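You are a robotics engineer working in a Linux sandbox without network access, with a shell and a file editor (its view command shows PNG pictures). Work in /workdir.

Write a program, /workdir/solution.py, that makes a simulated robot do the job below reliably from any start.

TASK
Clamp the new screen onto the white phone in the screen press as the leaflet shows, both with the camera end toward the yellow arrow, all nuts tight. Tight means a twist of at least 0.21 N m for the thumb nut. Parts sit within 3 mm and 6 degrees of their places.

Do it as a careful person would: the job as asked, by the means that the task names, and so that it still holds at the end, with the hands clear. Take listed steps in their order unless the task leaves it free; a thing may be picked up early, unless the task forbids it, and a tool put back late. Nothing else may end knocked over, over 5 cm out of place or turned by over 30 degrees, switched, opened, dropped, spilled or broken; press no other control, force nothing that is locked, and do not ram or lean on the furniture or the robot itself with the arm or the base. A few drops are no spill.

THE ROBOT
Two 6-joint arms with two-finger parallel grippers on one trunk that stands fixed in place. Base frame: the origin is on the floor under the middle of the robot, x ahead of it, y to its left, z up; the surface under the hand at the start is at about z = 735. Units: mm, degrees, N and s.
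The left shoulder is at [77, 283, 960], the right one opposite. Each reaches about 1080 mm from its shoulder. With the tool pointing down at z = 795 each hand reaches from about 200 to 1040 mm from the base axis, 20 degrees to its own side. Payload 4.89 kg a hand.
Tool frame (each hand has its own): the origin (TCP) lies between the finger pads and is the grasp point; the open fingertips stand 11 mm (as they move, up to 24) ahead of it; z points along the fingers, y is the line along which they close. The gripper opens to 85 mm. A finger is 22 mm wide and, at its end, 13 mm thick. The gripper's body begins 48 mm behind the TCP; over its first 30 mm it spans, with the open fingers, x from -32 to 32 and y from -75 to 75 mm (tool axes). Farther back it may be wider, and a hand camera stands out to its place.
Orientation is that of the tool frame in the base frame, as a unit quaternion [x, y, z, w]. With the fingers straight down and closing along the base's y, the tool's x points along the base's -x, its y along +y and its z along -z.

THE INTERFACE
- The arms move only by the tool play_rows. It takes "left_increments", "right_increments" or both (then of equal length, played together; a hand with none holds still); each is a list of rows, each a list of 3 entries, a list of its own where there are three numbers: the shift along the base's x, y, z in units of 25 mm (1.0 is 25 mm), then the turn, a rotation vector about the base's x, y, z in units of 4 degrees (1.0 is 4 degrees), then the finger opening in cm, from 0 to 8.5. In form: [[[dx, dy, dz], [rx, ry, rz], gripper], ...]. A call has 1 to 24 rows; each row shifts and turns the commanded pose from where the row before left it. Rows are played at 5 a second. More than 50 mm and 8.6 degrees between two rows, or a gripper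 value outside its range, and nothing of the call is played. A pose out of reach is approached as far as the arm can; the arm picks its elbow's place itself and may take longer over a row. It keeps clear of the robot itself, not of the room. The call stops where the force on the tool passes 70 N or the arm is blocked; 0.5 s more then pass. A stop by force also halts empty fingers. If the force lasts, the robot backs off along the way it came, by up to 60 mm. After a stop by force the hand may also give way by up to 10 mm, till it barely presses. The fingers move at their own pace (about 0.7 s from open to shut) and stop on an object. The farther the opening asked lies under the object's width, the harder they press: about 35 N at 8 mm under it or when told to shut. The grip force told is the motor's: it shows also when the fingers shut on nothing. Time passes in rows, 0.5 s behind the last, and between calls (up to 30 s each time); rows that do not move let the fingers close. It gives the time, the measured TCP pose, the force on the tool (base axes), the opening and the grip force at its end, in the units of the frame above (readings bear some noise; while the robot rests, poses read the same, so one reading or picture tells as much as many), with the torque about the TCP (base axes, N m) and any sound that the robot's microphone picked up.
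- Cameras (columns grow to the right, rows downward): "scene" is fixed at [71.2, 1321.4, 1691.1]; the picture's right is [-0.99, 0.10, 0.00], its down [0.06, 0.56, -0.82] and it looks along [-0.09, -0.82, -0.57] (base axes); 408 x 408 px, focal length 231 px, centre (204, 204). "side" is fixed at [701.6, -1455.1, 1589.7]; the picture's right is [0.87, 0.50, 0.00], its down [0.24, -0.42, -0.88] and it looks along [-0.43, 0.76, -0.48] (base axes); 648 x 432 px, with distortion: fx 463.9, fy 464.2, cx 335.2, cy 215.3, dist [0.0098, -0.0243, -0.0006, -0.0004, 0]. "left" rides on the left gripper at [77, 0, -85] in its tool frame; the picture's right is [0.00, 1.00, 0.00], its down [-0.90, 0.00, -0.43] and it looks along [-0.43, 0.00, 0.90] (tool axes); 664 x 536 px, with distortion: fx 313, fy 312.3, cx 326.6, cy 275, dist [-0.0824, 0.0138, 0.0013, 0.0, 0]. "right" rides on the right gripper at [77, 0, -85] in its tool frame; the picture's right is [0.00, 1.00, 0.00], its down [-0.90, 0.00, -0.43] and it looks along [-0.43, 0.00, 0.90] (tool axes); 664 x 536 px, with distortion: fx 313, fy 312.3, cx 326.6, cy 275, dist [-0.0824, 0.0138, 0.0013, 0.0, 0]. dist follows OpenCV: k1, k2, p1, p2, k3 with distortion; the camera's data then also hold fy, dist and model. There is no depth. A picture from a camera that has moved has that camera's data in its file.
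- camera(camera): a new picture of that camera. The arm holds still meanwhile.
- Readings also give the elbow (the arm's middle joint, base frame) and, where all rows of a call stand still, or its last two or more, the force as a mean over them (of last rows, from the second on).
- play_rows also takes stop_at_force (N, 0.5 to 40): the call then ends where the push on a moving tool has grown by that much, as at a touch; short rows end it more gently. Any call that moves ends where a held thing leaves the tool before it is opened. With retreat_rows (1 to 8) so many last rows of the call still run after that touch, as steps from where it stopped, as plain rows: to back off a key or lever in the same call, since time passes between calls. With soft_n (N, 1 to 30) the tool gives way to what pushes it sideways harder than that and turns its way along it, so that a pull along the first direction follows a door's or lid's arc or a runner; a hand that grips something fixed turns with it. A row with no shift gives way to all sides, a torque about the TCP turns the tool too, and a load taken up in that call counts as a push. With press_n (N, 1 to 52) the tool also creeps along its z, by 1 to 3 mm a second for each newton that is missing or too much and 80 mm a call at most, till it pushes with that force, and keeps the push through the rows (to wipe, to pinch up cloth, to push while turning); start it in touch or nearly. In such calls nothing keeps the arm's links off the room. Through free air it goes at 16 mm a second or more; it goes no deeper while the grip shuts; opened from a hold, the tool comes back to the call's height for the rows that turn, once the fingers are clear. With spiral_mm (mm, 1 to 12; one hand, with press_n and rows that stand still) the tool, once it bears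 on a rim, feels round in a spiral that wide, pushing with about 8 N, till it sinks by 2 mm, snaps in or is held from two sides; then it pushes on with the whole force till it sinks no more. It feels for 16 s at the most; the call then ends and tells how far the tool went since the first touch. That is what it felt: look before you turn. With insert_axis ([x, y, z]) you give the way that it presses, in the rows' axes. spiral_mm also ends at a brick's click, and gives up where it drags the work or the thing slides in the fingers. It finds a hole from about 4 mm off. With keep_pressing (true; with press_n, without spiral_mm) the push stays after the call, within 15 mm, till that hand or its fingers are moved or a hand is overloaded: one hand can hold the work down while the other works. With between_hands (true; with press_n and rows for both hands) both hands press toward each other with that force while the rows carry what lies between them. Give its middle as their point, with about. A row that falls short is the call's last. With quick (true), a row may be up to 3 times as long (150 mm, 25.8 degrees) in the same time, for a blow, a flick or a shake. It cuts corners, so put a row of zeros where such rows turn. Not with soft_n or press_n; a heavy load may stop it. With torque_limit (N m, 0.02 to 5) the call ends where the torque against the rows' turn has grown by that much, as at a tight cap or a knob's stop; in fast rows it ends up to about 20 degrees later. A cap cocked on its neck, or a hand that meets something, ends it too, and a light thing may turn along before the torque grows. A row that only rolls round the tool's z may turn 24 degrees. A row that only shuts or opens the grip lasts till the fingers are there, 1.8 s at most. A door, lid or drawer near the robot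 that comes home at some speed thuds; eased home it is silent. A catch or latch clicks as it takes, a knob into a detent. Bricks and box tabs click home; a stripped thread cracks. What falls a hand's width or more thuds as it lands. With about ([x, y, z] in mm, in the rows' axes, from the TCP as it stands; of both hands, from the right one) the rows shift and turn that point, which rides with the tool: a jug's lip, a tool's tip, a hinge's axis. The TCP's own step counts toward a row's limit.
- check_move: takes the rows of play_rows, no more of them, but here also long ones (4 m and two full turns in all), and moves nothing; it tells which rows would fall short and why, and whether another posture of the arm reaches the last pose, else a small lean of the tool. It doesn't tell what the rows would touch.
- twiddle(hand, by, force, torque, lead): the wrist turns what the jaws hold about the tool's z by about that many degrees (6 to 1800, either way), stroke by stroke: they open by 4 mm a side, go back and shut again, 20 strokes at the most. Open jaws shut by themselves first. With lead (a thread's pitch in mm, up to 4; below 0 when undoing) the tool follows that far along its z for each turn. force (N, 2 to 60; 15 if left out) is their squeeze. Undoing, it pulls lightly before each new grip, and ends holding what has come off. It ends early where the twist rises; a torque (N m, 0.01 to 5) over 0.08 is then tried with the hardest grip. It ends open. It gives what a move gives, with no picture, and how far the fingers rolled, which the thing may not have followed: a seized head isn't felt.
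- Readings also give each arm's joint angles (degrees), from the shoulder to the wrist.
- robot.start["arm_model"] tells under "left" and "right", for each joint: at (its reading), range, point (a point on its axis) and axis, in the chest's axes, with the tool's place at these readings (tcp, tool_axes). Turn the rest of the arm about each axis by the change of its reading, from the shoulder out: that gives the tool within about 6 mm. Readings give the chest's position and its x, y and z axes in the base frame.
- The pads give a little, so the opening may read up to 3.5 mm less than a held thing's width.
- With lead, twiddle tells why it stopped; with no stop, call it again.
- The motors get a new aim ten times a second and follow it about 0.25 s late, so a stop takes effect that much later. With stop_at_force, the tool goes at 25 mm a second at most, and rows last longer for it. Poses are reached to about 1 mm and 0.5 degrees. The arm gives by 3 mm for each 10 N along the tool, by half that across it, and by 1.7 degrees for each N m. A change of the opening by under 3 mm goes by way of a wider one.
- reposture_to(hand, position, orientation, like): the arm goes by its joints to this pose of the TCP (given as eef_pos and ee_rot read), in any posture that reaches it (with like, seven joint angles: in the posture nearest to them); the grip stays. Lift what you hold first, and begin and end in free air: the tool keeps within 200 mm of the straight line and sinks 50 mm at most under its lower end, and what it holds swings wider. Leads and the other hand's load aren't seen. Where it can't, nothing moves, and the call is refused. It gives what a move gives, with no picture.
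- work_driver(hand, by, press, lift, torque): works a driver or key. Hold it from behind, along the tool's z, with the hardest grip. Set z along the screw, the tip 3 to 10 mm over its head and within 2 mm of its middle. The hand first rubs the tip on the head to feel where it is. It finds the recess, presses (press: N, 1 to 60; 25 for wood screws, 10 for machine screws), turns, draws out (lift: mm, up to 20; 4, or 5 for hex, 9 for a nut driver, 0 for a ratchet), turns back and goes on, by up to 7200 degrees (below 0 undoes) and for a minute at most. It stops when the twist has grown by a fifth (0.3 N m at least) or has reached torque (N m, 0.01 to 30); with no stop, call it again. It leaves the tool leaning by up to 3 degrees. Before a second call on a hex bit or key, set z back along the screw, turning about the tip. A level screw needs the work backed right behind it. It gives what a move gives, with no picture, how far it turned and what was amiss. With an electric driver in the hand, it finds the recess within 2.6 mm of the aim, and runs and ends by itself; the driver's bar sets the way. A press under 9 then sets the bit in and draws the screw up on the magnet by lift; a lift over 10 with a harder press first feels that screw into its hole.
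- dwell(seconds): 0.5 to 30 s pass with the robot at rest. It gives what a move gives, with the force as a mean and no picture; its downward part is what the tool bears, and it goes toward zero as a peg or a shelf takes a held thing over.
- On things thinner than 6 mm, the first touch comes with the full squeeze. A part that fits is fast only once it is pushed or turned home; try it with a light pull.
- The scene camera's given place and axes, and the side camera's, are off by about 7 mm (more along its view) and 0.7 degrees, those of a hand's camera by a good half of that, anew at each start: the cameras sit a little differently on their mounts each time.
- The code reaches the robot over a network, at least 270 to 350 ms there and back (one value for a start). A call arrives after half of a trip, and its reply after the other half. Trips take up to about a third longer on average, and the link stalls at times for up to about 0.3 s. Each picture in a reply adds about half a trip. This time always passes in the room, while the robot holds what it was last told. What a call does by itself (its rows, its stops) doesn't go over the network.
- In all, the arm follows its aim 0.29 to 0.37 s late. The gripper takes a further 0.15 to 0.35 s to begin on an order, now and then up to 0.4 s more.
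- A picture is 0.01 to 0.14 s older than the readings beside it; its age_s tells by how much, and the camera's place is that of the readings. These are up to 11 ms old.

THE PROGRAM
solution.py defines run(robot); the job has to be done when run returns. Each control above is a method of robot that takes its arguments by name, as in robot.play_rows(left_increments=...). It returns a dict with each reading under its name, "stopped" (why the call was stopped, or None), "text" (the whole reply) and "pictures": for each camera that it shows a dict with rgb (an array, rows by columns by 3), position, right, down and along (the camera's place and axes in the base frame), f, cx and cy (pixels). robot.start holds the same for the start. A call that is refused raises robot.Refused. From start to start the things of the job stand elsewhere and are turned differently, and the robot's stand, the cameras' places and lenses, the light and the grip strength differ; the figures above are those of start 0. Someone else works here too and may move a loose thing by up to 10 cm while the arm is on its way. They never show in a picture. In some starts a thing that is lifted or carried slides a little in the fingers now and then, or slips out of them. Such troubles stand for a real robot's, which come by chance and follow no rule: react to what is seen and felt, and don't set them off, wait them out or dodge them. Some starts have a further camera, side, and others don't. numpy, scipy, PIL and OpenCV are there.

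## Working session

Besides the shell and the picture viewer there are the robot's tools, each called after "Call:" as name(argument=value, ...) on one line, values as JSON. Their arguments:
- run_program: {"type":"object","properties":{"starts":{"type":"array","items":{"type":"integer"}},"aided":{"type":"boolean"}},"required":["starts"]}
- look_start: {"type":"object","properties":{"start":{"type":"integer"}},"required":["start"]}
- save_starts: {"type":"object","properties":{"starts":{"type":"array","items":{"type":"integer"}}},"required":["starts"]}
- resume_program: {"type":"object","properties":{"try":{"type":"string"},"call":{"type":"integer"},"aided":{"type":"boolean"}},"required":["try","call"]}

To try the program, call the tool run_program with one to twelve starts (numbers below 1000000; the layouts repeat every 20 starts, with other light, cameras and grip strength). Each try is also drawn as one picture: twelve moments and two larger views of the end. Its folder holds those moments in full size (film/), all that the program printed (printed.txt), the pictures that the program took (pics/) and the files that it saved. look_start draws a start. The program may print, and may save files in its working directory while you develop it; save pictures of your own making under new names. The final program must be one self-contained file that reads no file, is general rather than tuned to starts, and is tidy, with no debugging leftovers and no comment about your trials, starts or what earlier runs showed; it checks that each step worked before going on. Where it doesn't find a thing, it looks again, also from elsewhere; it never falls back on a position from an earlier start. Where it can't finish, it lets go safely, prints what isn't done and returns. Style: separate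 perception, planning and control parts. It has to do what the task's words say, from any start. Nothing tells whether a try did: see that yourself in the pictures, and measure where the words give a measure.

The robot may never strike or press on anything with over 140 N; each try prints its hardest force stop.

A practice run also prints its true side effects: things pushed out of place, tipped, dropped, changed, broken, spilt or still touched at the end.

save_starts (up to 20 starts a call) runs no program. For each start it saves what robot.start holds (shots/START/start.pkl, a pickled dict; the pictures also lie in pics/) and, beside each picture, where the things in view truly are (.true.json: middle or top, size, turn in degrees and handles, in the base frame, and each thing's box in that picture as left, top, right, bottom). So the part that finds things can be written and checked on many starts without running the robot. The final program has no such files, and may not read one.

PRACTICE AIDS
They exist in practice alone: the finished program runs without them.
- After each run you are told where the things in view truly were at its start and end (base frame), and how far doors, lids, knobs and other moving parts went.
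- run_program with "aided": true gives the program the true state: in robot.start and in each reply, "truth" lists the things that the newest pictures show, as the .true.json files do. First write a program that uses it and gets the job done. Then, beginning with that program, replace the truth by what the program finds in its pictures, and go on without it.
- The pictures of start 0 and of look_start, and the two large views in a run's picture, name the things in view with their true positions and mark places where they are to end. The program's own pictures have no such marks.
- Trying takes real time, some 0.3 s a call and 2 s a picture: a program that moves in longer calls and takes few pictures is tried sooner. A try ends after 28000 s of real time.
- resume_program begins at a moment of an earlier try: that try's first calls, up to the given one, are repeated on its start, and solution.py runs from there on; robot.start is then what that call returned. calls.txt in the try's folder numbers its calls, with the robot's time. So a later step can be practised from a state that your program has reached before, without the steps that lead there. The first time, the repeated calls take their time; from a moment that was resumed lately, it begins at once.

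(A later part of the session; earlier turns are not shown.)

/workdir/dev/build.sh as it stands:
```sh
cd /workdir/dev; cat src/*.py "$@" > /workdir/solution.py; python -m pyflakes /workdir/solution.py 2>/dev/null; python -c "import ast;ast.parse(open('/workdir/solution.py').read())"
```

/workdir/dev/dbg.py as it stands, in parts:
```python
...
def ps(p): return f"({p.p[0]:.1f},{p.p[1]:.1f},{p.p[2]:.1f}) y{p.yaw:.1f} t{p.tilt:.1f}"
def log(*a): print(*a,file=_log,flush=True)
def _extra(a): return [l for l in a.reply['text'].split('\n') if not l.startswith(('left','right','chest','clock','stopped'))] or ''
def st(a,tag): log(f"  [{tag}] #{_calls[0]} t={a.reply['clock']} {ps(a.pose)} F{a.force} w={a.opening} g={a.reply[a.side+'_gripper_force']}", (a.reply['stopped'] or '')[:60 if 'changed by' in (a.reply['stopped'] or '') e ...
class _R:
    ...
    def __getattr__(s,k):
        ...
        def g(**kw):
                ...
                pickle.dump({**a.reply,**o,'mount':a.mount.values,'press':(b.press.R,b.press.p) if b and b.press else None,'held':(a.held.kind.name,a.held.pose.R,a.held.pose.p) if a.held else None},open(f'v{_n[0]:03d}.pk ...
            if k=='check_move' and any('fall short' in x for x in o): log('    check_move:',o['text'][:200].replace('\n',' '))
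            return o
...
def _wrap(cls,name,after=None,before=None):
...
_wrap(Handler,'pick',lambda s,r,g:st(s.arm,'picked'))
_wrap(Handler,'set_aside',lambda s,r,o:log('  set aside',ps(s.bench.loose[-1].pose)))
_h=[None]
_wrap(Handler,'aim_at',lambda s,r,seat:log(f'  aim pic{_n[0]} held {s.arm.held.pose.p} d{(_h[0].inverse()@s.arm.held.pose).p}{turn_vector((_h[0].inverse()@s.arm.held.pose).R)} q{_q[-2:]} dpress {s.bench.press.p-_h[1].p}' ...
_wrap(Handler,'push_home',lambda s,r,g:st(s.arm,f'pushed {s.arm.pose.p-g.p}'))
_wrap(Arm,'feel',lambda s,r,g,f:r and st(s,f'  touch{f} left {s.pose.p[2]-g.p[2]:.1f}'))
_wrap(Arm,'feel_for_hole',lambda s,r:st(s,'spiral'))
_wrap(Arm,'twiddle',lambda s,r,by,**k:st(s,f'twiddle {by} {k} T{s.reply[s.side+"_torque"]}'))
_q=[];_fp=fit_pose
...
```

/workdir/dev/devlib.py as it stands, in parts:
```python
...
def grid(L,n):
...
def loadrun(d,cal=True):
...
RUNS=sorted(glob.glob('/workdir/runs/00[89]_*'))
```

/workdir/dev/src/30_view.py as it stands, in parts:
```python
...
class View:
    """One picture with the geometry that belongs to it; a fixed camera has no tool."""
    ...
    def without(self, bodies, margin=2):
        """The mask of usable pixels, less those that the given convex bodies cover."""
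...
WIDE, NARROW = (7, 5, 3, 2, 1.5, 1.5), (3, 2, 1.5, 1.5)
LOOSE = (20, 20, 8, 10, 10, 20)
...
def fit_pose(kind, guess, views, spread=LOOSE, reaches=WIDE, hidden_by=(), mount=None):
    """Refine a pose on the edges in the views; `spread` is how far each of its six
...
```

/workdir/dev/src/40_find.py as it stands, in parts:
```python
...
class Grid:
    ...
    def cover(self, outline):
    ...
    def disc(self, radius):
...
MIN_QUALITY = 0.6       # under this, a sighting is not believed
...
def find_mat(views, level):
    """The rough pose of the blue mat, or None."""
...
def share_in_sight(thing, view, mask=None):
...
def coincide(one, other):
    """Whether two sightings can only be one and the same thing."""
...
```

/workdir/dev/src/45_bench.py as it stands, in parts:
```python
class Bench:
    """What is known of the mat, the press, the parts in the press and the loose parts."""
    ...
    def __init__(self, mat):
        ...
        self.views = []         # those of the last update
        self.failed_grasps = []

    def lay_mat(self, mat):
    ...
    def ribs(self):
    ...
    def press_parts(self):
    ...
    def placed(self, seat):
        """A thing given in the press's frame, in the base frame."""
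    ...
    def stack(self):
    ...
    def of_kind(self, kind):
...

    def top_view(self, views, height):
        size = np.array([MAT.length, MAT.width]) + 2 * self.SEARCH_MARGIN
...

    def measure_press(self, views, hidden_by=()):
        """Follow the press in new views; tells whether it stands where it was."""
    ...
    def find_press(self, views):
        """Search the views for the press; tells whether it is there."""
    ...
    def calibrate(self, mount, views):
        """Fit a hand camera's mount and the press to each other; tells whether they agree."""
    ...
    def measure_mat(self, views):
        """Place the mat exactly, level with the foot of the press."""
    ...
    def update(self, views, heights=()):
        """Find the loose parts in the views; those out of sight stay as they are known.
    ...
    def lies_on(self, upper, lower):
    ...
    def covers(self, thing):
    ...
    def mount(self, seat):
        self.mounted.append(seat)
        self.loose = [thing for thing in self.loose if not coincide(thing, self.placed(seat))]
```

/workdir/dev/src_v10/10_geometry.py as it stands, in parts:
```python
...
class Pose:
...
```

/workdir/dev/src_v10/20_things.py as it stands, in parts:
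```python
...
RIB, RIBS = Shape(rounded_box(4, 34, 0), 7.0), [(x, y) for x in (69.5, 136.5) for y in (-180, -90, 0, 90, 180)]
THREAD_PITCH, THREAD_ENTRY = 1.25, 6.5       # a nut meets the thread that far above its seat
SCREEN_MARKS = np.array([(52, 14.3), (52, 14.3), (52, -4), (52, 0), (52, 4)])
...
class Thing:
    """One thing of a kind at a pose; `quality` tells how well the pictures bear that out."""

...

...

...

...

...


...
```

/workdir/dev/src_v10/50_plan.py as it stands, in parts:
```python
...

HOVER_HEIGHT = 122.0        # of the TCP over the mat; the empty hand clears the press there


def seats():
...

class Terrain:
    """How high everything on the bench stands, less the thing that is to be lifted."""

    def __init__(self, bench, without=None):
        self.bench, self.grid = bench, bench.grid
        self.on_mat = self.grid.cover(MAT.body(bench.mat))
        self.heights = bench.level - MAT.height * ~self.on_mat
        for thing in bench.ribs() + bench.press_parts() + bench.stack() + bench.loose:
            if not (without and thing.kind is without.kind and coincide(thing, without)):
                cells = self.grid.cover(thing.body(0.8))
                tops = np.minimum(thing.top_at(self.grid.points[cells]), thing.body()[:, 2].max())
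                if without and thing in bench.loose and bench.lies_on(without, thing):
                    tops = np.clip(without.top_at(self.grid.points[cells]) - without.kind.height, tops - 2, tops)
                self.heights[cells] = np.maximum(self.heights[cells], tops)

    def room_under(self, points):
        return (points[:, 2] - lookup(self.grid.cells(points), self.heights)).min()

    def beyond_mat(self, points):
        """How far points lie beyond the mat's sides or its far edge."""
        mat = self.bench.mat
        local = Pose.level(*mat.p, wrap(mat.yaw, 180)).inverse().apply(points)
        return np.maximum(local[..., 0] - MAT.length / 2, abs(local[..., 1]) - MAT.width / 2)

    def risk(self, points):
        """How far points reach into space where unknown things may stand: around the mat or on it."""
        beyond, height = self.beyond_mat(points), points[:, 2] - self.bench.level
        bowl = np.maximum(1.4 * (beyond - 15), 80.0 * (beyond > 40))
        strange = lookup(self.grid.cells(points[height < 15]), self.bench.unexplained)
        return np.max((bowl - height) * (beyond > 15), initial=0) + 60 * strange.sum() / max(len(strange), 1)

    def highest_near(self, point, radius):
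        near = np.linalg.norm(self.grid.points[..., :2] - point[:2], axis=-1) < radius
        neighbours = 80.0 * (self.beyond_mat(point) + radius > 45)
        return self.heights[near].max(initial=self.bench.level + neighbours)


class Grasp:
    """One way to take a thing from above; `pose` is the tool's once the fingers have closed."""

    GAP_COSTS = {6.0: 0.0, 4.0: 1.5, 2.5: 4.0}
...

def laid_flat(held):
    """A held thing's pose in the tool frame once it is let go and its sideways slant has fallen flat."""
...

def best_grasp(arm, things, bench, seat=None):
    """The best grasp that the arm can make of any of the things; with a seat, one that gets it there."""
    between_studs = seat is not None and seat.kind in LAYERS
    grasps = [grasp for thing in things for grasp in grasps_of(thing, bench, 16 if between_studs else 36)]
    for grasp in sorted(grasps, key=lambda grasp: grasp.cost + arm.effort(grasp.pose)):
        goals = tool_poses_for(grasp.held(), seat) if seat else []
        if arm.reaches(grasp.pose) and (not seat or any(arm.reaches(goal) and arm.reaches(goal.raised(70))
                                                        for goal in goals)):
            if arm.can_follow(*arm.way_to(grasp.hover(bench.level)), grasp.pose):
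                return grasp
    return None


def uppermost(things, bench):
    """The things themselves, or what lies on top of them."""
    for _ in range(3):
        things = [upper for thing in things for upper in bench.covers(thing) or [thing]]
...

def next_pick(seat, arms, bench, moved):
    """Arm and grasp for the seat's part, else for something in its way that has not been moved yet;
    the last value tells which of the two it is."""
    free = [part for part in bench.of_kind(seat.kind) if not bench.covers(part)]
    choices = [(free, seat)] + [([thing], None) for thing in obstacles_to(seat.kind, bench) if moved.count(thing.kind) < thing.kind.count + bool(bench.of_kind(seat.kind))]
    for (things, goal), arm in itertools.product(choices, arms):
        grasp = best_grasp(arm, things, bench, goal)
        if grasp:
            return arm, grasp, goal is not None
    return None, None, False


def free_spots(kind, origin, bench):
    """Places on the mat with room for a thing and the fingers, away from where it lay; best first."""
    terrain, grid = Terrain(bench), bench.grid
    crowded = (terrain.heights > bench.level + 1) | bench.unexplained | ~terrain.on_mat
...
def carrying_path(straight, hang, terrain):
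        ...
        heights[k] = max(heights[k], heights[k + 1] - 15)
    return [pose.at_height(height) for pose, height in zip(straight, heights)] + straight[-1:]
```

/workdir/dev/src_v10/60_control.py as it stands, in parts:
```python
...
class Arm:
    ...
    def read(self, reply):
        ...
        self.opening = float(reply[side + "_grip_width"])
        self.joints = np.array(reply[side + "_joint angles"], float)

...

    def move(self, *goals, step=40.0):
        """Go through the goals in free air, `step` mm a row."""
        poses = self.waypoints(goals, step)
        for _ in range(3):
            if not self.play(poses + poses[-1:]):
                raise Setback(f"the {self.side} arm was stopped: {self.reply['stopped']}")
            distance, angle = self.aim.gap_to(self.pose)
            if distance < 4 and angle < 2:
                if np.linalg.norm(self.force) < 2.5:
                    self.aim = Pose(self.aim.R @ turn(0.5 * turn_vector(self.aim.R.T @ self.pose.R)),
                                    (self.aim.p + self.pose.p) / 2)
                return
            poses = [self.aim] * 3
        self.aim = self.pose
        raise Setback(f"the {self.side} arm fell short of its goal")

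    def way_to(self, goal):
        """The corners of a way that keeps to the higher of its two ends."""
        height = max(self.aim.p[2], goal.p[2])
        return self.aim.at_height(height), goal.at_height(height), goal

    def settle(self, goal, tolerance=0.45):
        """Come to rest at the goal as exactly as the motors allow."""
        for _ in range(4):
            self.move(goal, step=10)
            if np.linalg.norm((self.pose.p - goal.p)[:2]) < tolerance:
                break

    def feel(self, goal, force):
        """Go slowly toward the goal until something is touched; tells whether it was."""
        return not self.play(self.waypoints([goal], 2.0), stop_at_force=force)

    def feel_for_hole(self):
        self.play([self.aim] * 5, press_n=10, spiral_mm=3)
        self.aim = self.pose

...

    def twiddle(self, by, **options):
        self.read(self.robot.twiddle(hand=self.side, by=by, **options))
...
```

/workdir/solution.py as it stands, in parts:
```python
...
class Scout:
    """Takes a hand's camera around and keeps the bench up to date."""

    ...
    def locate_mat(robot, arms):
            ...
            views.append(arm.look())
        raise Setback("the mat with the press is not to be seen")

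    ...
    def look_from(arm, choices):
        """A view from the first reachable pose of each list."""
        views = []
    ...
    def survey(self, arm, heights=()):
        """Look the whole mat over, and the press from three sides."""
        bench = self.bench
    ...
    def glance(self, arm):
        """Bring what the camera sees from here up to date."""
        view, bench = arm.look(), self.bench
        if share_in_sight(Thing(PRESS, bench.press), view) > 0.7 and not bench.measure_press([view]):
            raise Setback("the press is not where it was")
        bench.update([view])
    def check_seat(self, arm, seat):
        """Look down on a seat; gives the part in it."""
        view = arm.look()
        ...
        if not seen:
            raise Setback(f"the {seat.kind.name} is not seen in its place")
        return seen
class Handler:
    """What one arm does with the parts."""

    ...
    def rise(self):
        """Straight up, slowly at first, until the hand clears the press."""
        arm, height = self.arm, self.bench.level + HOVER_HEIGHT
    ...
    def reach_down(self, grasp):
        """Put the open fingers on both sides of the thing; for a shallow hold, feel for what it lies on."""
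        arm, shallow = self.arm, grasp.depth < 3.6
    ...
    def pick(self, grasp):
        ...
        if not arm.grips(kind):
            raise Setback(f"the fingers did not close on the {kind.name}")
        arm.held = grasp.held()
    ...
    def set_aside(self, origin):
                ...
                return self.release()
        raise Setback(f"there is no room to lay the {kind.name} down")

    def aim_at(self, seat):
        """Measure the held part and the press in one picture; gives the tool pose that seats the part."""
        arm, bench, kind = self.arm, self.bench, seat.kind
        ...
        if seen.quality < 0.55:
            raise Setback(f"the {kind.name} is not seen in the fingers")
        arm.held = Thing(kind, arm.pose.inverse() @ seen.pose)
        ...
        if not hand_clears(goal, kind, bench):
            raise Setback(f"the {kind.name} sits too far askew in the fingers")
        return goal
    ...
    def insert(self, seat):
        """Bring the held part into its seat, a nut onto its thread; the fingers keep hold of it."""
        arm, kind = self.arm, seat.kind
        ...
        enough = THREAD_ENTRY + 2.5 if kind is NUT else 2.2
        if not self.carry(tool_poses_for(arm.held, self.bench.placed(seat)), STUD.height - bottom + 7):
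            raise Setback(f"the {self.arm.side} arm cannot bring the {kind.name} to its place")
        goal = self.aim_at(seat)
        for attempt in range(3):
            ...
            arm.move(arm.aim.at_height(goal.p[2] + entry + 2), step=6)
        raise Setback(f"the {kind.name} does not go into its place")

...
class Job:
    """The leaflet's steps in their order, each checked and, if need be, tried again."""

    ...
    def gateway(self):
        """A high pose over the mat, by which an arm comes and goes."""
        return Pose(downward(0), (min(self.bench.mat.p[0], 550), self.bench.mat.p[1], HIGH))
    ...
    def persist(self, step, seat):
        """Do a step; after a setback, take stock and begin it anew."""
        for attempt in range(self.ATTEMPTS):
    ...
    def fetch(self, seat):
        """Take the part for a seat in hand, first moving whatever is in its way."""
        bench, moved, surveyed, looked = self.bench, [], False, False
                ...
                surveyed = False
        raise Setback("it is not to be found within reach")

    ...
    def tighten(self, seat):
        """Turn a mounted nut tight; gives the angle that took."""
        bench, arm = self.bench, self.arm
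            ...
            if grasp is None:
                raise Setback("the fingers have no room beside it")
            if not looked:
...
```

```bash
cd /workdir/dev && python - <<'E'
def sub(f,a,b):
    s=open(f).read();assert s.count(a)==1,(f,a,s.count(a));open(f,'w').write(s.replace(a,b))
def between(f,a,b,new):
    s=open(f).read();i=s.index(a);j=s.index(b,i) if b else len(s);open(f,'w').write(s[:i]+new+s[j:])
sub('src/20_things.py','THREAD_PITCH, THREAD_ENTRY = 1.25, 6.5       # a nut meets the thread that far above its seat','THREAD_PITCH, THREAD_ENTRY = 1.25, 5.75      # a nut meets the thread that far above its seat')
f='src/50_plan.py'
sub(f,'''HOVER_HEIGHT = 122.0        # of the TCP over the mat; the empty hand clears the press there
''','''HOVER_HEIGHT = 122.0        # of the TCP over the mat; the empty hand clears the press there
CLUTTER_HEIGHT = 85.0       # allowed for whatever stands around the mat
''')
between(f,'class Terrain:','def laid_flat','''class Terrain:
    """How high everything on the bench stands, less the thing that is to be lifted."""

    def __init__(self, bench, without=None):
        self.bench, self.grid = bench, bench.grid
        self.on_mat = self.grid.cover(MAT.body(bench.mat))
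        self.heights = bench.level - MAT.height * ~self.on_mat
        for thing in bench.ribs() + bench.press_parts() + bench.stack() + bench.loose:
            if not (without and thing.kind is without.kind and coincide(thing, without)):
                cells = self.grid.cover(thing.body(0.8))
                tops = np.minimum(thing.top_at(self.grid.points[cells]), thing.body()[:, 2].max())
                if without and thing in bench.loose and bench.lies_on(without, thing):
                    tops = np.clip(without.top_at(self.grid.points[cells]) - without.kind.height, tops - 2, tops)
                self.heights[cells] = np.maximum(self.heights[cells], tops)
        clutter = cv2.dilate(bench.clutter.astype(np.uint8), self.grid.disc(6))
        self.depth_in_clutter = self.grid.step * cv2.distanceTransform(clutter, cv2.DIST_L2, 3)

    def room_under(self, points):
        return (points[:, 2] - lookup(self.grid.cells(points), self.heights)).min()

    def intrusion(self, points):
        """How far points reach in among the things around the mat, whose heights are not known."""
        low = points[points[:, 2] < self.bench.level + CLUTTER_HEIGHT]
        return min(lookup(self.grid.cells(low), self.depth_in_clutter).max(initial=0), 25.0)

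    def share_on_unexplained(self, points):
        strange = lookup(self.grid.cells(points[points[:, 2] < self.bench.level + 15]), self.bench.unexplained)
        return strange.sum() / max(len(strange), 1)

    def highest_near(self, point, radius):
        near = np.linalg.norm(self.grid.points[..., :2] - point[:2], axis=-1) < radius
        return self.heights[near].max(initial=self.bench.level + CLUTTER_HEIGHT * self.bench.clutter[near].any())


class Grasp:
    """One way to take a thing from above; `pose` is the tool's once the fingers have closed."""

    GAP_COSTS = {6.0: 0.0, 4.0: 1.5, 2.5: 4.0}

    def __init__(self, thing, terrain, angle, offset, roll, gap):
        """The tool is turned by `angle`, shifted along the thing by `offset` and rolled against it by `roll`."""
        kind = thing.kind
        self.thing, self.opening = thing, kind.width + 2 * gap
        self.suits_press = kind not in LAYERS or abs(offset) <= 12       # the fingers go between the studs
        self.swing = tip_reach(kind.width) - tip_reach(self.opening)
        self.face = thing.pose if thing.pose.tilt > 2.5 else thing.pose.levelled()
        middle = self.face.nudged([offset, 0, -kind.height / 2, roll, 0, 0])
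        lower_edge = kind.height / 2 - kind.width / 2 * np.sin(np.radians(abs(roll)))
        self.level_with_top = middle.nudged([0, 0, lower_edge, 0, 0, angle]) @ Pose(POINTING_DOWN)
        wanted = max(kind.height - 0.5, 3.5)
        hand = self.level_with_top.advanced(wanted).apply(swept_by_hand(kind.width, self.opening))
        self.depth = wanted + min(0.0, terrain.room_under(hand) - 0.3)
        self.holds = self.depth > min(0.5 * kind.height, 4.5)
        self.pose = self.level_with_top.advanced(self.depth - tip_reach(kind.width))
        failures = terrain.bench.failures_at(thing)
        repeats = sum(np.linalg.norm(self.pose.p - tried.p) < 7 and abs(wrap(self.pose.yaw - tried.yaw, 180)) < 20
                      for tried in failures)
        self.cost = (10 * (1 - min(self.depth, kind.height) / kind.height) + self.GAP_COSTS[gap]
                     + 0.1 * abs(offset) + 0.3 * abs(roll) + 15 * max(0.0, 0.85 - thing.quality) + 4 * repeats
                     + (0.25 + 0.75 * len(failures)) * terrain.intrusion(hand) + 12 * terrain.share_on_unexplained(hand))

    def held(self):
        """The thing as it will sit in the tool's frame."""
        return Thing(self.thing.kind, self.pose.inverse() @ self.face)

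    def hover(self, level):
        height = max(level + HOVER_HEIGHT, self.thing.pose.p[2] + 60)
        return Pose(downward(self.pose.heading), (*self.pose.p[:2], height))

    def standoff(self):
        """The pose with the fingertips a little above the thing."""
        return self.pose.advanced(-self.depth - 6)


def grasps_of(thing, bench):
    """All grasps of a thing that leave its neighbours alone; after a failure, leaning ones too."""
    terrain, kind = Terrain(bench, thing), thing.kind
    angles = range(0, 360, min(kind.symmetry, 180))
    offsets = [0] if kind.is_round else range(-36, 37, 4)
    slant = np.degrees(np.arcsin(thing.pose.R[2, 1]))
    rolls = [0.0]
    if kind in LAYERS and abs(slant) > 2.5:
        rolls += np.clip([-slant / 2, -slant], -15, 15).tolist()
    if not kind.is_round and bench.failures_at(thing):
        rolls += [-12.0, -8.0, -4.0, 4.0, 8.0, 12.0]
    grasps = []
    for angle, offset in itertools.product(angles, offsets):
        options = [Grasp(thing, terrain, angle, offset, roll, gap) for roll in rolls for gap in Grasp.GAP_COSTS]
        grasps += sorted((grasp for grasp in options if grasp.holds), key=lambda grasp: grasp.cost)[:1]
    return grasps


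''')
between(f,'def best_grasp','def uppermost','''def best_grasp(arm, things, bench, seat=None):
    """The best grasp that the arm can make of any of the things, with a seat in mind if one is given."""
    def cost(grasp):
        return grasp.cost + arm.effort(grasp.pose) + 8 * (seat is not None and not grasp.suits_press)

    def gets_to_seat(grasp):
        return any(arm.reaches(goal) and arm.reaches(goal.raised(70)) for goal in tool_poses_for(grasp.held(), seat))

    for grasp in sorted((grasp for thing in things for grasp in grasps_of(thing, bench)), key=cost):
        if arm.reaches(grasp.pose) and (seat is None or gets_to_seat(grasp)):
            if arm.can_follow(*arm.way_to(grasp.hover(bench.level)), grasp.pose):
                return grasp
    return None


''')
between(f,'def next_pick','def free_spots','''def next_pick(seat, arms, bench, moved):
    """Arm and grasp for the seat's part, else for something in its way; `moved` lists the kinds that
    were laid aside already. The last value tells whether the grasp leads straight into the seat."""
    parts = bench.of_kind(seat.kind)
    choices = [([part for part in parts if not bench.covers(part)], seat)]
    choices += [([thing], None) for thing in obstacles_to(seat.kind, bench)
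                if moved.count(thing.kind) < thing.kind.count + bool(parts)]
    for (things, goal), arm in itertools.product(choices, arms):
        grasp = best_grasp(arm, things, bench, goal)
        if grasp:
            return arm, grasp, goal is not None and grasp.suits_press
    return None, None, False


''')
sub(f,'''    return [pose.at_height(height) for pose, height in zip(straight, heights)] + straight[-1:]''','''    return [pose.at_height(height) for pose, height in zip(straight, heights)]''')
sub('src/45_bench.py','''    def top_view(self''','''    def failures_at(self, thing):
        """The tool poses at which taking this thing went wrong."""
        return [tool for missed, tool in self.failed_grasps if missed.kind is thing.kind and coincide(missed, thing)]

    def top_view(self''')
sub('src/45_bench.py','self.failed_grasps = []','self.failed_grasps = []         # pairs of a thing and a tool pose')

f='src/60_control.py'
between(f,'    def move(self','    def way_to','''    def move(self, *goals, step=40.0):
        """Go through the goals in free air, `step` mm a row."""
        poses = self.waypoints(goals, step)
        for _ in range(3):
            if not self.play(poses + poses[-1:]):
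                raise Setback(f"the {self.side} arm was stopped: {self.reply['stopped']}")
            distance, angle = self.aim.gap_to(self.pose)
            if distance < 10 and angle < 4:
                return self.trim()
            poses = [self.aim] * 3
        self.aim = self.pose
        raise Setback(f"the {self.side} arm fell short of its goal")

    def trim(self):
        """Take half of the motors' standing error into the aim, so that the next move makes it good."""
        if np.linalg.norm(self.force) < 2.5:
            half_turn = turn(turn_vector(self.aim.R.T @ self.pose.R) / 2)
            self.aim = Pose(self.aim.R @ half_turn, (self.aim.p + self.pose.p) / 2)

''')
between(f,'    def settle(self','    def feel_for_hole','''    def settle(self, goal, tolerance=0.45):
        """Come to rest at the goal as exactly as the motors allow; the height may be off twice as far."""
        for _ in range(6):
            if np.linalg.norm((self.pose.p - goal.p) * [1, 1, 0.5]) < tolerance and goal.gap_to(self.pose)[1] < 0.8:
                break
            self.move(goal, step=10)

    def feel(self, goal, force, step=2.0):
        """Go slowly toward the goal until something is touched; tells whether it was."""
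        touched = not self.play(self.waypoints([goal], step), stop_at_force=force)
        self.trim()
        return touched

''')
between(f,'    def twiddle',None,'''    def twiddle(self, angle, torque):
        """Turn a nut down its thread; gives how far the fingers rolled and why they stopped, if they did."""
        reply = self.robot.twiddle(hand=self.side, by=angle, lead=THREAD_PITCH, torque=torque)
        self.read(reply)
        self.aim, self.held = self.pose, None
        self.asked_opening = min(self.opening, FULL_OPENING)
        return abs(float(reply["fingers rolled"])), reply["stopped"]
''')
E
cat > src/70_job.py <<'E'


# =============================================================================
# Control: looking, handling and the job itself
# =============================================================================

TABLE_HEIGHT = 735.0        # a first guess; the press's measured height replaces it
HIGH = 1060.0               # a height of the TCP that clears all on the table
FALL_HEIGHTS = (28.0, 42.0, 56.0, 70.0)


class Scout:
    """Takes a hand's camera around and keeps the bench up to date."""

    def __init__(self, robot, arms):
        self.rounds = 0
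        self.bench = Bench(self.locate_mat(robot, arms))

    @staticmethod
    def locate_mat(robot, arms):
        pictures = robot.start["pictures"]
        views = [View(pictures["scene"])] + [arm.view_of(pictures[arm.side]) for arm in arms]
        for arm, heading in itertools.product(arms, (0, 60, -60, 0)):
            mat = find_mat(views, TABLE_HEIGHT + MAT.height)
            if mat:
                return mat
            arm.move(Pose(downward(heading), arm.aim.p))
            views.append(arm.look())
        raise Setback("the mat with the press is not to be seen")

    @staticmethod
    def look_from(arm, choices):
        """A view from the first reachable pose of each list."""
        views = []
        for poses in choices:
            pose = next((pose for pose in poses if arm.reaches(pose) and arm.can_follow(*arm.way_to(pose))), None)
            if pose:
                arm.move(*arm.way_to(pose))
                views.append(arm.look())
        return views

    def survey(self, arm, heights=()):
        """Look the whole mat over, and the press from three sides."""
        bench = self.bench
        for _ in range(4):
            views = self.look_from(arm, survey_viewpoints(bench.mat, self.rounds))
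            self.rounds += 1
            if not bench.find_press(views):
                bench.lay_mat(find_mat(views, bench.level) or bench.mat)
                continue
            views += self.look_from(arm, press_viewpoints(bench.press))
            if bench.measure_press(views) if arm.mount.calibrated else bench.calibrate(arm.mount, views):
                bench.measure_mat(views)
                bench.loose = [thing for thing in bench.loose if thing.quality > 0.8]
                bench.update(views, heights)
                return
        raise Setback("the press is not to be seen")

    def glance(self, arm):
        """Bring what the camera sees from here up to date."""
        view, bench = arm.look(), self.bench
        if share_in_sight(Thing(PRESS, bench.press), view) > 0.7 and not bench.measure_press([view]):
            raise Setback("the press is not where it was")
        bench.update([view])

    def check_seat(self, arm, seat):
        """Look down on a seat; gives the part in it."""
        view = arm.look()
        part = self.bench.placed(seat).body(0.5)
        seen = self.bench.measure_press([view], [part]) and self.bench.seen_in(seat, [view])
        if not seen:
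            raise Setback(f"the {seat.kind.name} is not seen in its place")
        return seen


class Handler:
    """What one arm does with the parts."""

    def __init__(self, arm, bench):
        self.arm, self.bench = arm, bench

    def hover(self, grasp):
        self.arm.asked_opening = grasp.opening
        self.arm.move(*self.arm.way_to(grasp.hover(self.bench.level)))

    def rise(self):
        """Straight up, slowly at first, until the hand clears the press."""
        arm, height = self.arm, self.bench.level + HOVER_HEIGHT
        if arm.aim.p[2] < height + 20:
            steps = [arm.aim.raised(6), arm.aim.raised(12), arm.aim.raised(24)]
            arm.move(*steps, arm.aim.at_height(max(height, arm.aim.p[2] + 45)))

    def reach_down(self, grasp):
        """Put the open fingers on both sides of the thing; for a shallow hold, feel for what it lies on."""
        arm, name, shallow = self.arm, grasp.thing.kind.name, grasp.depth < 3.6
        if arm.asked_opening != grasp.opening:
            arm.grip(grasp.opening)
        arm.move(grasp.standoff().at_height(arm.aim.p[2]))
        if arm.feel(grasp.standoff(), 5, step=4):
            raise Setback(f"the hand met something on its way down to the {name}")
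        arm.settle(grasp.standoff(), 0.7)
        if arm.feel(grasp.pose.advanced(grasp.swing + 1.5 if shallow else 0), 4):
            depth = (grasp.level_with_top.inverse() @ arm.pose).p[2] + tip_reach(grasp.opening)
            if depth < min(0.4 * grasp.depth, grasp.depth - 2):
                raise Setback(f"the fingers did not get down beside the {name}")
            arm.move(arm.pose.advanced((1.0 if shallow else -0.2) - grasp.swing))
        elif abs((grasp.pose.inverse() @ arm.pose).p[2]) > 0.8:
            arm.move(grasp.pose)

    def pick(self, grasp):
        arm, kind = self.arm, grasp.thing.kind
        self.bench.failed_grasps.append((grasp.thing, grasp.pose))      # until it has worked
        self.reach_down(grasp)
        arm.grip(kind.width - 9)
        if not arm.grips(kind):
            raise Setback(f"the fingers did not close on the {kind.name}")
        arm.held = grasp.held()
        arm.held.pose.p = (arm.pose.inverse() @ grasp.face).p * [1, 0, 1]
        if arm.feel(arm.aim.raised(10), 15, step=4) and arm.force[2] < -4:
            arm.held = None
            raise Setback(f"the {kind.name} does not come up")
        self.bench.loose.remove(grasp.thing)
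        self.bench.failed_grasps.pop()

    def carry(self, goals, rise):
        """Take the held thing to at least `rise` above the best of the tool poses; gives that pose."""
        arm, terrain = self.arm, Terrain(self.bench)
        for goal in sorted(goals, key=arm.effort):
            above = goal.raised(rise)
            if arm.reaches(goal) and arm.reaches(above):
                hang = max(pose.p[2] - arm.held.kind.body(pose @ arm.held.pose)[:, 2].min() for pose in (arm.aim, goal))
                path = carrying_path(arm.waypoints([above], 35), max(hang, tip_reach(arm.opening)), terrain)
                if arm.can_follow(*path[::4], goal):
                    arm.move(*path)
                    return goal
        return None

    def release(self):
        arm = self.arm
        width, arm.held = arm.held.kind.width, None
        arm.grip(width + 9)
        self.rise()

    def set_aside(self, origin, rise=18.0):
        """Lay the held thing down on a free spot of the mat, away from `origin`."""
        arm, bench, kind = self.arm, self.bench, self.arm.held.kind
        for _ in range(3):
            for spot in free_spots(kind, origin, bench):
                places = [Thing(kind, spot), Thing(kind, spot.nudged(HALF_TURN))]
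                goal = self.carry([goal for place in places for goal in tool_poses_for(arm.held, place)], rise)
                if goal:
                    break
            else:
                break
            if not arm.feel(goal.raised(12), 4, step=4):
                arm.feel(goal.raised(-4), 4)
                bench.loose.append(Thing(kind, arm.load().pose, MIN_QUALITY))
                return self.release()
            bench.unexplained |= bench.grid.cover(kind.body(spot, 20))
            self.rise()
        raise Setback(f"there is no room to lay the {kind.name} down")

    def lay_down_here(self):
        """Lower the held thing onto whatever is below it, and let go."""
        self.arm.feel(self.arm.aim.at_height(self.bench.level), 4, step=4)
        self.release()

    def aim_at(self, seat):
        """Measure the held part and the press in one picture; gives the tool pose that seats the part."""
        arm, bench, kind = self.arm, self.bench, seat.kind
        view = arm.look()
        spread = (4, 1, 1, 1, 2, 3) if kind.is_round else (5, 1.5, 4, 4, 5, 2)
        seen = fit_pose(kind, arm.load().pose, [view], spread, WIDE[1:])
        if seen.quality < 0.7:
            seen = max(seen, fit_pose(kind, arm.load().pose, [view], LOOSE, (16, 11) + WIDE), key=lambda t: t.quality)
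        if seen.quality < 0.55:
            raise Setback(f"the {kind.name} is not seen in the fingers")
        arm.held = Thing(kind, arm.pose.inverse() @ seen.pose)
        if not bench.measure_press([view], [seen.body(1)]):
            raise Setback("the press is not where it was")
        goal = min(tool_poses_for(arm.held, bench.placed(seat)), key=lambda pose: pose.gap_to(arm.pose)[1])
        if goal.tilt < 2:
            goal = Pose(downward(goal.heading), goal.p)
            goal = goal.shifted(bench.placed(seat).pose.p - goal.apply(laid_flat(arm.held).p))
        if not hand_clears(goal, kind, bench):
            raise Setback(f"the {kind.name} sits too far askew in the fingers")
        return goal

    def push_home(self, goal, enough):
        """Lower the held part until at most `enough` is left, or as far as it goes; gives what is left."""
        arm = self.arm
        for _ in range(4):
            before = arm.pose.p[2]
            arm.feel(arm.aim.at_height(goal.p[2] - 2.5), 10)
            left = arm.pose.p[2] - goal.p[2]
            if left < enough or before - arm.pose.p[2] < 1:
                break
        return left

    def insert(self, seat):
        """Bring the held part into its seat, a nut onto its thread; the fingers keep hold of it."""
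        arm, kind = self.arm, seat.kind
        bottom = seat.pose.p[2] - kind.height
        entry = (GUIDE.height if kind in LAYERS else STUD.height) - bottom + 2
        home = THREAD_ENTRY if kind is NUT else 0.0
        rise = STUD.height - bottom + 7
        goal = self.carry(tool_poses_for(arm.held, self.bench.placed(seat)), rise)
        if not goal:
            raise Setback(f"the {arm.side} arm cannot bring the {kind.name} to its place")
        arm.move(goal.raised(rise))
        goal = self.aim_at(seat)
        for attempt in range(3):
            if kind in LAYERS or attempt or goal.tilt > 2 or np.linalg.norm((goal.p - arm.pose.p)[:2]) > 4:
                arm.move(goal.at_height(max(arm.aim.p[2], goal.p[2] + entry + 2)), goal.raised(entry + 2), step=15)
                goal = self.aim_at(seat)
            arm.settle(goal.raised(entry))
            left = self.push_home(goal, home + 1.5)
            if attempt and left > max(home + 2.5, entry - 6):
                arm.feel_for_hole()
                left = self.push_home(goal, home + 1.5)
            if left < home + 2.5:
                return
            arm.move(arm.aim.at_height(goal.p[2] + entry + 2), step=6)
        raise Setback(f"the {kind.name} does not go into its place")

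    def screw(self, depth, torque):
        """Turn the nut between the fingers down by `depth`, or until it resists with the torque,
        and rise from it. Gives the angle turned if it resisted, else None."""
        wanted, turned, stopped = 360 * depth / THREAD_PITCH, 0.0, None
        while wanted - turned > 20 and not stopped:
            rolled, stopped = self.arm.twiddle(min(wanted - turned, 1800), torque)
            turned += rolled
            if "twist" not in (stopped or "") and (stopped or rolled < 1):
                raise Setback(f"the thumb nut could not be turned: {stopped}")
        self.rise()
        return turned if stopped else None


class Job:
    """The leaflet's steps in their order, each checked and, if need be, tried again."""

    ATTEMPTS = 7
    SNUG, TIGHT = 0.08, 0.3         # N m
    STAYED_PUT = 30.0               # the fingers may roll that far on a nut that is tight already

    def __init__(self, robot):
        self.robot = robot
        self.arms = [Arm(robot, "right"), Arm(robot, "left")]      # the working one first
        self.seats = seats()
        self.tight = False
        self.scout = self.bench = None

    @property
    def arm(self):
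        return self.arms[0]

    @property
    def hand(self):
        return Handler(self.arm, self.bench)

    def run(self):
        self.scout = Scout(self.robot, self.arms)
        self.bench = self.scout.bench
        if self.bench.mat.p[1] > 0:
            self.arms.reverse()
        self.park(self.arms[1])
        self.scout.survey(self.arm)
        for seat in self.seats:
            self.persist(self.fit_nut if seat.kind is NUT else self.fit_part, seat)
        self.tighten_nuts()

    def left_undone(self):
        mounted = self.bench.mounted if self.bench else []
        steps = [f"fit the {seat.kind.name}" for seat in self.seats if seat not in mounted]
        return steps + ([] if self.tight else ["tighten the nuts"])

    def gateway(self):
        """A high pose over the mat, by which an arm comes and goes."""
        return Pose(downward(0), (min(self.bench.mat.p[0], 550), self.bench.mat.p[1], HIGH))

    def park(self, arm):
        if arm.aim.p[2] < HIGH - 80:
            arm.move(self.gateway().at_height(max(arm.aim.p[2], self.bench.level + HOVER_HEIGHT + 30)), self.gateway())
        arm.move(Pose(downward(0), (450, 560 * np.sign(arm.chain.points[0, 1]), HIGH + 20)))
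        arm.parked = True

    def change_arms(self):
        self.park(self.arm)
        self.arms.reverse()
        self.arm.parked = False
        self.arm.move(self.gateway(), self.gateway().at_height(self.bench.level + HOVER_HEIGHT + 30))
        if not self.arm.mount.calibrated:
            self.scout.survey(self.arm)

    def persist(self, step, seat):
        """Do a step; after a setback, take stock and begin it anew."""
        for attempt in range(self.ATTEMPTS):
            try:
                if attempt:
                    self.take_stock(seat)
                return step(seat)
            except (Setback, self.robot.Refused) as setback:
                print(f"Setback with the {seat.kind.name}: {setback}")
        raise Setback(f"no success with the {seat.kind.name} in {self.ATTEMPTS} attempts")

    def get_clear(self):
        """Empty the hand and take it up from the bench."""
        arm = self.arm
        if not arm.held and arm.opening > arm.asked_opening + 3:
            arm.grip(min(arm.opening + 9, FULL_OPENING))
        self.hand.rise()
        if arm.held:
            self.hand.set_aside(self.bench.press, rise=CLUTTER_HEIGHT)

    def take_stock(self, seat):
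        """Get clear and look everything over; the part may have dropped into its seat, or anywhere."""
        bench = self.bench
        self.get_clear()
        self.arm.asked_opening = FULL_OPENING
        self.scout.survey(self.arm, FALL_HEIGHTS)
        if seat not in bench.mounted and bench.seen_in(seat, bench.views):
            bench.mount(seat)

    def fetch(self, seat):
        """Take the part for a seat in hand, first moving whatever is in its way."""
        bench, moved, surveyed, looked = self.bench, [], False, False
        for _ in range(20):
            if not bench.of_kind(seat.kind) and not surveyed:
                self.scout.survey(self.arm)
                surveyed = True
            arm, grasp, leads_to_seat = next_pick(bench.placed(seat), self.arms, bench, moved)
            if grasp is None:
                break
            if arm is not self.arm:
                self.change_arms()
            elif not (looked and arm.is_near(grasp.pose)):
                self.hand.hover(grasp)
                self.scout.glance(arm)
                looked = True
            else:
                self.hand.pick(grasp)
                if leads_to_seat:
                    return
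                self.hand.set_aside(grasp.thing.pose)
                self.scout.glance(arm)
                moved.append(grasp.thing.kind)
                surveyed = False
        raise Setback("it is not to be found within reach")

    def fit_part(self, seat):
        if seat not in self.bench.mounted:
            self.fetch(seat)
            self.hand.insert(seat)
            self.hand.release()
            self.scout.check_seat(self.arm, seat)
            self.bench.mount(seat)

    def fit_nut(self, seat):
        """Run a nut down until it nearly bears; any farther, it would lever up the bar's other end."""
        if seat not in self.bench.mounted:
            self.fetch(seat)
            self.hand.insert(seat)
            self.hand.screw(THREAD_ENTRY - 0.4, self.SNUG)
        else:
            self.hand.hover(self.grasp_on(self.bench.placed(seat)))
        for _ in range(3):
            nut = self.scout.check_seat(self.arm, seat)
            self.bench.mount(seat)
            height = nut.pose.p[2] - self.bench.placed(seat).pose.p[2]
            if height < 2.2:
                return
            self.turn_nut(nut, min(height, THREAD_ENTRY) - 1, self.SNUG)
        raise Setback("it does not run down its thread")

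    def grasp_on(self, nut):
        grasp = best_grasp(self.arm, [Thing(NUT, nut.pose.levelled())], self.bench)
        if grasp is None:
            raise Setback("the fingers have no room beside it")
        return grasp

    def turn_nut(self, nut, depth, torque):
        self.hand.reach_down(self.grasp_on(nut))
        return self.hand.screw(depth, torque)

    def tighten(self, seat):
        """Turn a mounted nut tight; gives the angle that took."""
        self.hand.hover(self.grasp_on(self.bench.placed(seat)))
        turned = self.turn_nut(self.scout.check_seat(self.arm, seat), 3.0, self.TIGHT)
        if turned is None:
            raise Setback("it does not draw tight")
        return turned

    def tighten_nuts(self):
        """Go round crosswise until no nut gives any more, since each one eases its neighbours."""
        nuts = [seat for seat in self.seats if seat.kind is NUT]
        for _ in range(3):
            if max([self.persist(self.tighten, seat) for seat in nuts]) < self.STAYED_PUT:
                break
        self.tight = True

    def withdraw(self):
        """Leave the bench with empty hands."""
        try:
            self.get_clear()
        except Setback:
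            if self.arm.held:
                self.hand.lay_down_here()
        self.park(self.arm)


def run(robot):
    job = Job(robot)
    try:
        job.run()
    except (Setback, robot.Refused) as setback:
        print(f"Stopped: {setback}. Not done: {', '.join(job.left_undone())}.")
    else:
        print("The screen is clamped onto the phone and all four nuts are tight.")
    if job.bench:
        try:
            job.withdraw()
        except (Setback, robot.Refused) as setback:
            print(f"The hand could not be drawn back: {setback}.")
E
python - <<'E'
def sub(f,a,b):
    s=open(f).read();assert s.count(a)==1,(f,a,s.count(a));open(f,'w').write(s.replace(a,b))
sub('/workdir/dev/src/45_bench.py','''        self.mounted.append(seat)
''','''        if seat not in self.mounted:
            self.mounted.append(seat)
''')
E
bash build.sh; awk 'length>120{print FILENAME": "FNR}' src/*.py
```

```text
src/50_plan.py: 106
```

```bash
cd /workdir/dev && python - <<'E'
def sub(f,a,b):
    s=open(f).read();assert s.count(a)==1,(f,a,s.count(a));open(f,'w').write(s.replace(a,b))
f='src/70_job.py'
sub(f,'''        if arm.feel(arm.aim.raised(10), 15, step=4) and arm.force[2] < -4:
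''','''        if all(arm.feel(grasp.pose.raised(10), 12, step=4) for _ in range(2)):
''')
sub(f,'''        rise = STUD.height - bottom + 7
        goal = self.carry(tool_poses_for(arm.held, self.bench.placed(seat)), rise)
        if not goal:
            raise Setback(f"the {arm.side} arm cannot bring the {kind.name} to its place")
        arm.move(goal.raised(rise))
''','''        if not self.carry(tool_poses_for(arm.held, self.bench.placed(seat)), STUD.height - bottom + 7):
            raise Setback(f"the {arm.side} arm cannot bring the {kind.name} to its place")
''')
sub(f,'''                path = carrying_path(arm.waypoints([above], 35), max(hang, tip_reach(arm.opening)), terrain)
''','''                hang = max(hang, tip_reach(arm.opening)) + 0.05 * arm.held.kind.length      # a long part may droop
                path = carrying_path(arm.waypoints([above], 35), hang, terrain)
''')
sub(f,'''        if not arm.held and arm.opening > arm.asked_opening + 3:''','''        if arm.squeeze > 8 and not arm.held:''')
sub(f,'''        self.scout.survey(self.arm)
        for seat in self.seats:''','''        for seat in self.seats:''')
sub(f,'''        if arm.aim.p[2] < HIGH - 80:
            arm.move(self.gateway().at_height(max(arm.aim.p[2], self.bench.level + HOVER_HEIGHT + 30)), self.gateway())
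        arm.move(Pose(downward(0), (450, 560 * np.sign(arm.chain.points[0, 1]), HIGH + 20)))
''','''        if arm is self.arm:
            arm.move(self.gateway().at_height(max(arm.aim.p[2], self.bench.level + HOVER_HEIGHT + 30)), self.gateway())
        arm.move(*arm.way_to(Pose(downward(0), (450, 560 * np.sign(arm.chain.points[0, 1]), HIGH + 20))))
''')
sub('src/60_control.py','''        self.joints = np''','''        self.squeeze = float(reply[side + "_gripper_force"])
        self.joints = np''')
sub('src/50_plan.py','''                     + 0.1 * abs(offset) + 0.3 * abs(roll) + 15 * max(0.0, 0.85 - thing.quality) + 4 * repeats
                     + (0.25 + 0.75 * len(failures)) * terrain.intrusion(hand) + 12 * terrain.share_on_unexplained(hand))''',
'''                     + 0.1 * abs(offset) + 0.3 * abs(roll) + 15 * max(0.0, 0.85 - thing.quality)
                     + (0.25 + 0.75 * len(failures)) * terrain.intrusion(hand)
                     + 12 * terrain.share_on_unexplained(hand) + 4 * repeats)''')
f='dbg.py'
sub(f,"lambda s,r,o:log('  set aside'","lambda s,r,o,**k:log('  set aside'")
sub(f,"lambda s,r,g:st(s.arm,f'pushed","lambda s,r,g,e:st(s.arm,f'pushed")
sub(f,"lambda s,r,g,f:r and st","lambda s,r,g,f,**k:r and st")
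sub(f,"""lambda s,r,by,**k:st(s,f'twiddle {by} {k} T""","""lambda s,r,by,k:st(s,f'twiddle {by:.0f} {k} T""")
sub(f,"_q=[];","""_wrap(Arm,'settle',lambda s,r,g,*a:(_calls[0]-_c0[0]>3 or np.linalg.norm(s.pose.p-g.p)>1) and log(f'    settle n={_calls[0]-_c0[0]} {s.pose.p-g.p}'),lambda s,g,*a:_c0.__setitem__(0,_calls[0]));_c0=[0]
_wrap(Arm,'trim',before=lambda s:s.aim.gap_to(s.pose)[0]>3.5 and log(f'    off #{_calls[0]} {s.pose.p-s.aim.p} F{s.force}'))
_wrap(Scout,'glance',lambda s,r,arm:log(f'    glance pic{_n[0]} n={len(s.bench.loose)}'))
_q=[];""")
sub(f,"def _extra(a): return [l for l in a.reply['text'].split('\\n') if not l.startswith(('left','right','chest','clock','stopped'))] or ''","def _extra(a): return [l for l in a.reply['text'].split('\\n') if not l.startswith(('left','right','chest','clock','stopped'))] or ''")
sub(f,"            if k=='check_move'","""            if k!='check_move' and k!='camera' and any('sound' in x or 'hear' in x for x in o): log('    SOUND',_calls[0],[(x,o[x]) for x in o if 'sound' in x or 'hear' in x])
            if k=='check_move'""")
E
cat > t17.py <<'E'
from devlib import *
class FakeRobot:
    def __init__(s,n): s.start=pickle.load(open(f'/workdir/shots/{n%20}/start.pkl','rb'))
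    def check_move(s,**k): return {}
def hits_box(g,b):
    m=Pose.level(*b.mat.p,wrap(b.mat.yaw,180));p=m.inverse().apply(g.pose.advanced(tip_reach(g.thing.kind.width)).apply(swept_by_hand(g.thing.kind.width,g.opening)))
    inside=(p[:,1]<-BOXY)&(p[:,0]>BOXX[0])&(p[:,0]<BOXX[1])&(p[:,2]<73)
    return (-BOXY-p[inside,1]).max() if inside.any() else 0
BOXY,BOXX=275,(-37,81)
for d in RUNS[int(sys.argv[1]):int(sys.argv[2])]:
    V,T,press=loadrun(d,cal=False)
    b=Bench(find_mat(V[:4],737));b.find_press(V[:4]);b.calibrate(V[0].mount,V[:7]);b.measure_mat(V[:7]);b.update(V[:7])
    if d[-2:]=='44':print('mat',ps(b.mat))
    r=FakeRobot(int(d[-2:]));arms=[Arm(r,'right'),Arm(r,'left')]
    if b.mat.p[1]>0:arms.reverse()
    for a in arms:a.aim=a.aim.at_height(860)
    out=[];t0=time.time()
    for seat in seats():
        moved=[]
        for _ in range(7):
            a,g,is_part=next_pick(b.placed(seat),arms,b,moved)
            if g is None: out.append(f'NO {seat.kind.name}'*bool(b.of_kind(seat.kind)));break
            h=hits_box(g,b)
            if a is not arms[0]:arms.reverse();out.append('SWITCH')
            if g.cost>5 or not is_part or h or b.failures_at(g.thing):out.append(f'{g.thing.kind.name[:6]}{"" if is_part else "*"}(h{g.pose.heading:.0f} o{g.held().pose.p[0]:.0f} r{g.held().pose.tilt:.0f} g{(g.opening-g.thing.kind.width)/2:.0f} d{g.depth:.1f} c{g.cost:.0f}){f"BOX{h:.0f}"*bool(h)}')
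            if h: b.failed_grasps.append((g.thing,g.pose));continue
            b.loose.remove(g.thing)
            if is_part:
                goal=tool_poses_for(g.held(),b.placed(seat))[0]
                if goal.tilt>1.5:out.append(f'TILT {goal.tilt}')
                if not hand_clears(goal,seat.kind,b):out.append(f'UNCLEAR {seat.kind.name} {g.held().pose.p[0]:.0f}')
                break
            sp=free_spots(g.thing.kind,g.thing.pose,b)[0];b.loose.append(Thing(g.thing.kind,sp));moved.append(g.thing.kind)
            if not b.of_kind(seat.kind):break
        b.mounted.append(seat)
    print(d[-2:],arms[0].side,f'{time.time()-t0:.0f}s',*out)
E
bash build.sh dbg.py; (timeout 560 python t17.py 0 9 > /tmp/o1 2>&1 & timeout 560 python t17.py 9 17 > /tmp/o2 2>&1; wait); cat /tmp/o1 /tmp/o2
```

```text
40 left 9s yellow*(h-14 o0 r0 g6 d4.1 c2) buffer(h0 o0 r0 g6 d10.7 c7) thumb (h6 o0 r0 g6 d6.7 c5)
41 right 8s red be(h-13 o0 r0 g6 d4.5 c7) yellow*(h7 o20 r0 g6 d4.3 c5)
42 right 10s phone*(h88 o-24 r0 g6 d5.5 c9) yellow*(h68 o0 r0 g6 d4.5 c1) pressu(h2 o12 r0 g6 d6.5 c8)BOX18 pressu*(h2 o28 r0 g6 d6.5 c6)BOX18 pressu*(h2 o36 r0 g6 d6.5 c7) 
43 right 7s
mat (451.7,-47.1,737.0) yaw -0.1 tilt 0.0
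44 right 7s  thumb (h-11 o0 r0 g6 d12.7 c8)
45 right 8s yellow*(h3 o32 r0 g6 d4.5 c4) pressu(h106 o0 r0 g6 d9.5 c5)
46 left 5s screen(h30 o0 r0 g6 d3.5 c5)   buffer(h45 o0 r0 g6 d4.7 c7) SWITCH
47 left 7s yellow*(h-127 o12 r0 g6 d4.5 c3)
48 left 7s yellow*(h-103 o4 r0 g6 d4.5 c1) cross (h-96 o20 r0 g6 d7.5 c9)
49 left 7s yellow*(h-45 o0 r0 g6 d3.9 c2)
50 right 7s red be(h87 o12 r0 g6 d4.5 c6) yellow*(h14 o0 r0 g6 d4.5 c6)  buffer(h0 o0 r0 g6 d10.7 c5)
52 left 7s phone*(h-20 o-16 r0 g6 d5.5 c2) yellow*(h28 o0 r0 g6 d3.9 c2)  buffer(h0 o0 r0 g6 d11.5 c5)
54 right 7s  
56 right 7s cross (h112 o0 r0 g6 d7.5 c5) 
57 left 9s yellow*(h59 o0 r0 g6 d4.5 c1) buffer(h90 o0 r0 g6 d11.3 c6) SWITCH thumb (h-6 o0 r0 g6 d11.2 c6)
58 left 6s red be(h-1 o0 r0 g6 d4.5 c7) phone*(h12 o28 r0 g6 d5.5 c4) screen(h2 o-4 r8 g6 d1.4 c6) yellow*(h-105 o-16 r0 g6 d4.5 c8)
59 right 8s red be(h-12 o-4 r6 g4 d2.7 c8) phone(h89 o4 r0 g6 d3.7 c9) yellow*(h91 o0 r0 g6 d4.5 c1) buffer(h0 o0 r0 g6 d10.8 c7) buffer(h0 o0 r0 g6 d11.3 c7)
```

```bash
cd /workdir/dev && cat > t23.py <<'E'
exec(open('t17.py').read().split('for d in RUNS')[0])
d=RUNS[int(sys.argv[1])]
V,T,press=loadrun(d,cal=False)
b=Bench(find_mat(V[:4],737));b.find_press(V[:4]);b.calibrate(V[0].mount,V[:7]);b.measure_mat(V[:7]);b.update(V[:7])
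print(ps(b.mat))
for kind in (PHONE,PLATE):
    t=b.of_kind(kind)[0];print(kind.name,ps(t.pose),t.pose.R[2]);te=Terrain(b,t)
    for off in (-24,-12,0,12,24):
        for roll in ((0,) if kind is PHONE else (-12,-6,0,6,12)):
            g=Grasp(t,te,0,off,roll,6.0);hand=g.level_with_top.advanced(max(kind.height-.5,3.5)).apply(swept_by_hand(kind.width,g.opening))
            print(off,roll,f'tilt{g.pose.tilt:.0f} d{g.depth:.1f} c{g.cost:.1f} in{te.intrusion(hand):.0f} un{te.share_on_unexplained(hand):.2f} box{hits_box(g,b):.0f}')
im=np.dstack([b.clutter*255,b.unexplained*255,np.clip((te.heights-735)*12,0,255)]).astype(np.uint8)
cv2.imwrite('/tmp/a.png',im)
E
python t23.py 2
```

```text
(401.8,-2.9,736.9) yaw 0.0 tilt 0.0
phone (582.8,166.6,743.1) yaw 87.5 tilt 0.8 [ 0.   -0.01  1.  ]
-24 0 tilt0 d5.5 c9.5 in25 un0.00 box0
-12 0 tilt0 d-1.1 c18.5 in22 un0.00 box0
0 0 tilt0 d-1.1 c17.5 in23 un0.00 box0
12 0 tilt0 d-1.1 c19.0 in24 un0.00 box0
24 0 tilt0 d-1.1 c20.3 in24 un0.00 box0
pressure plate (466.2,-206.1,751.8) yaw 1.8 tilt 11.4 [0.   0.2  0.98]
-24 -12 tilt1 d8.2 c11.7 in16 un0.00 box4
-24 -6 tilt5 d7.7 c12.2 in23 un0.00 box10
-24 0 tilt11 d6.5 c12.2 in25 un0.00 box19
-24 6 tilt17 d-0.5 c21.0 in25 un0.00 box26
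-24 12 tilt23 d-7.1 c29.4 in25 un0.00 box40
-12 -12 tilt1 d8.2 c10.5 in16 un0.00 box4
-12 -6 tilt5 d7.8 c11.0 in23 un0.00 box10
-12 0 tilt11 d6.5 c11.0 in25 un0.00 box19
-12 6 tilt17 d-0.5 c19.8 in25 un0.00 box26
-12 12 tilt23 d-7.1 c28.2 in25 un0.00 box39
0 -12 tilt1 d1.3 c16.2 in16 un0.00 box3
0 -6 tilt5 d7.5 c10.0 in23 un0.00 box10
0 0 tilt11 d6.5 c9.7 in25 un0.00 box19
0 6 tilt17 d-0.5 c18.6 in25 un0.00 box26
0 12 tilt23 d-7.1 c27.0 in25 un0.00 box39
12 -12 tilt1 d1.3 c17.1 in14 un0.00 box3
12 -6 tilt5 d7.5 c9.0 in14 un0.00 box9
12 0 tilt11 d6.5 c8.3 in14 un0.00 box18
12 6 tilt17 d-0.5 c17.3 in15 un0.00 box25
12 12 tilt23 d-7.1 c25.9 in16 un0.00 box39
24 -12 tilt1 d8.3 c8.5 in3 un0.00 box3
24 -6 tilt5 d7.8 c7.1 in3 un0.00 box9
24 0 tilt11 d6.5 c7.0 in4 un0.00 box18
24 6 tilt17 d-0.5 c17.2 in10 un0.00 box25
24 12 tilt23 d-7.1 c27.1 in16 un0.00 box38
```

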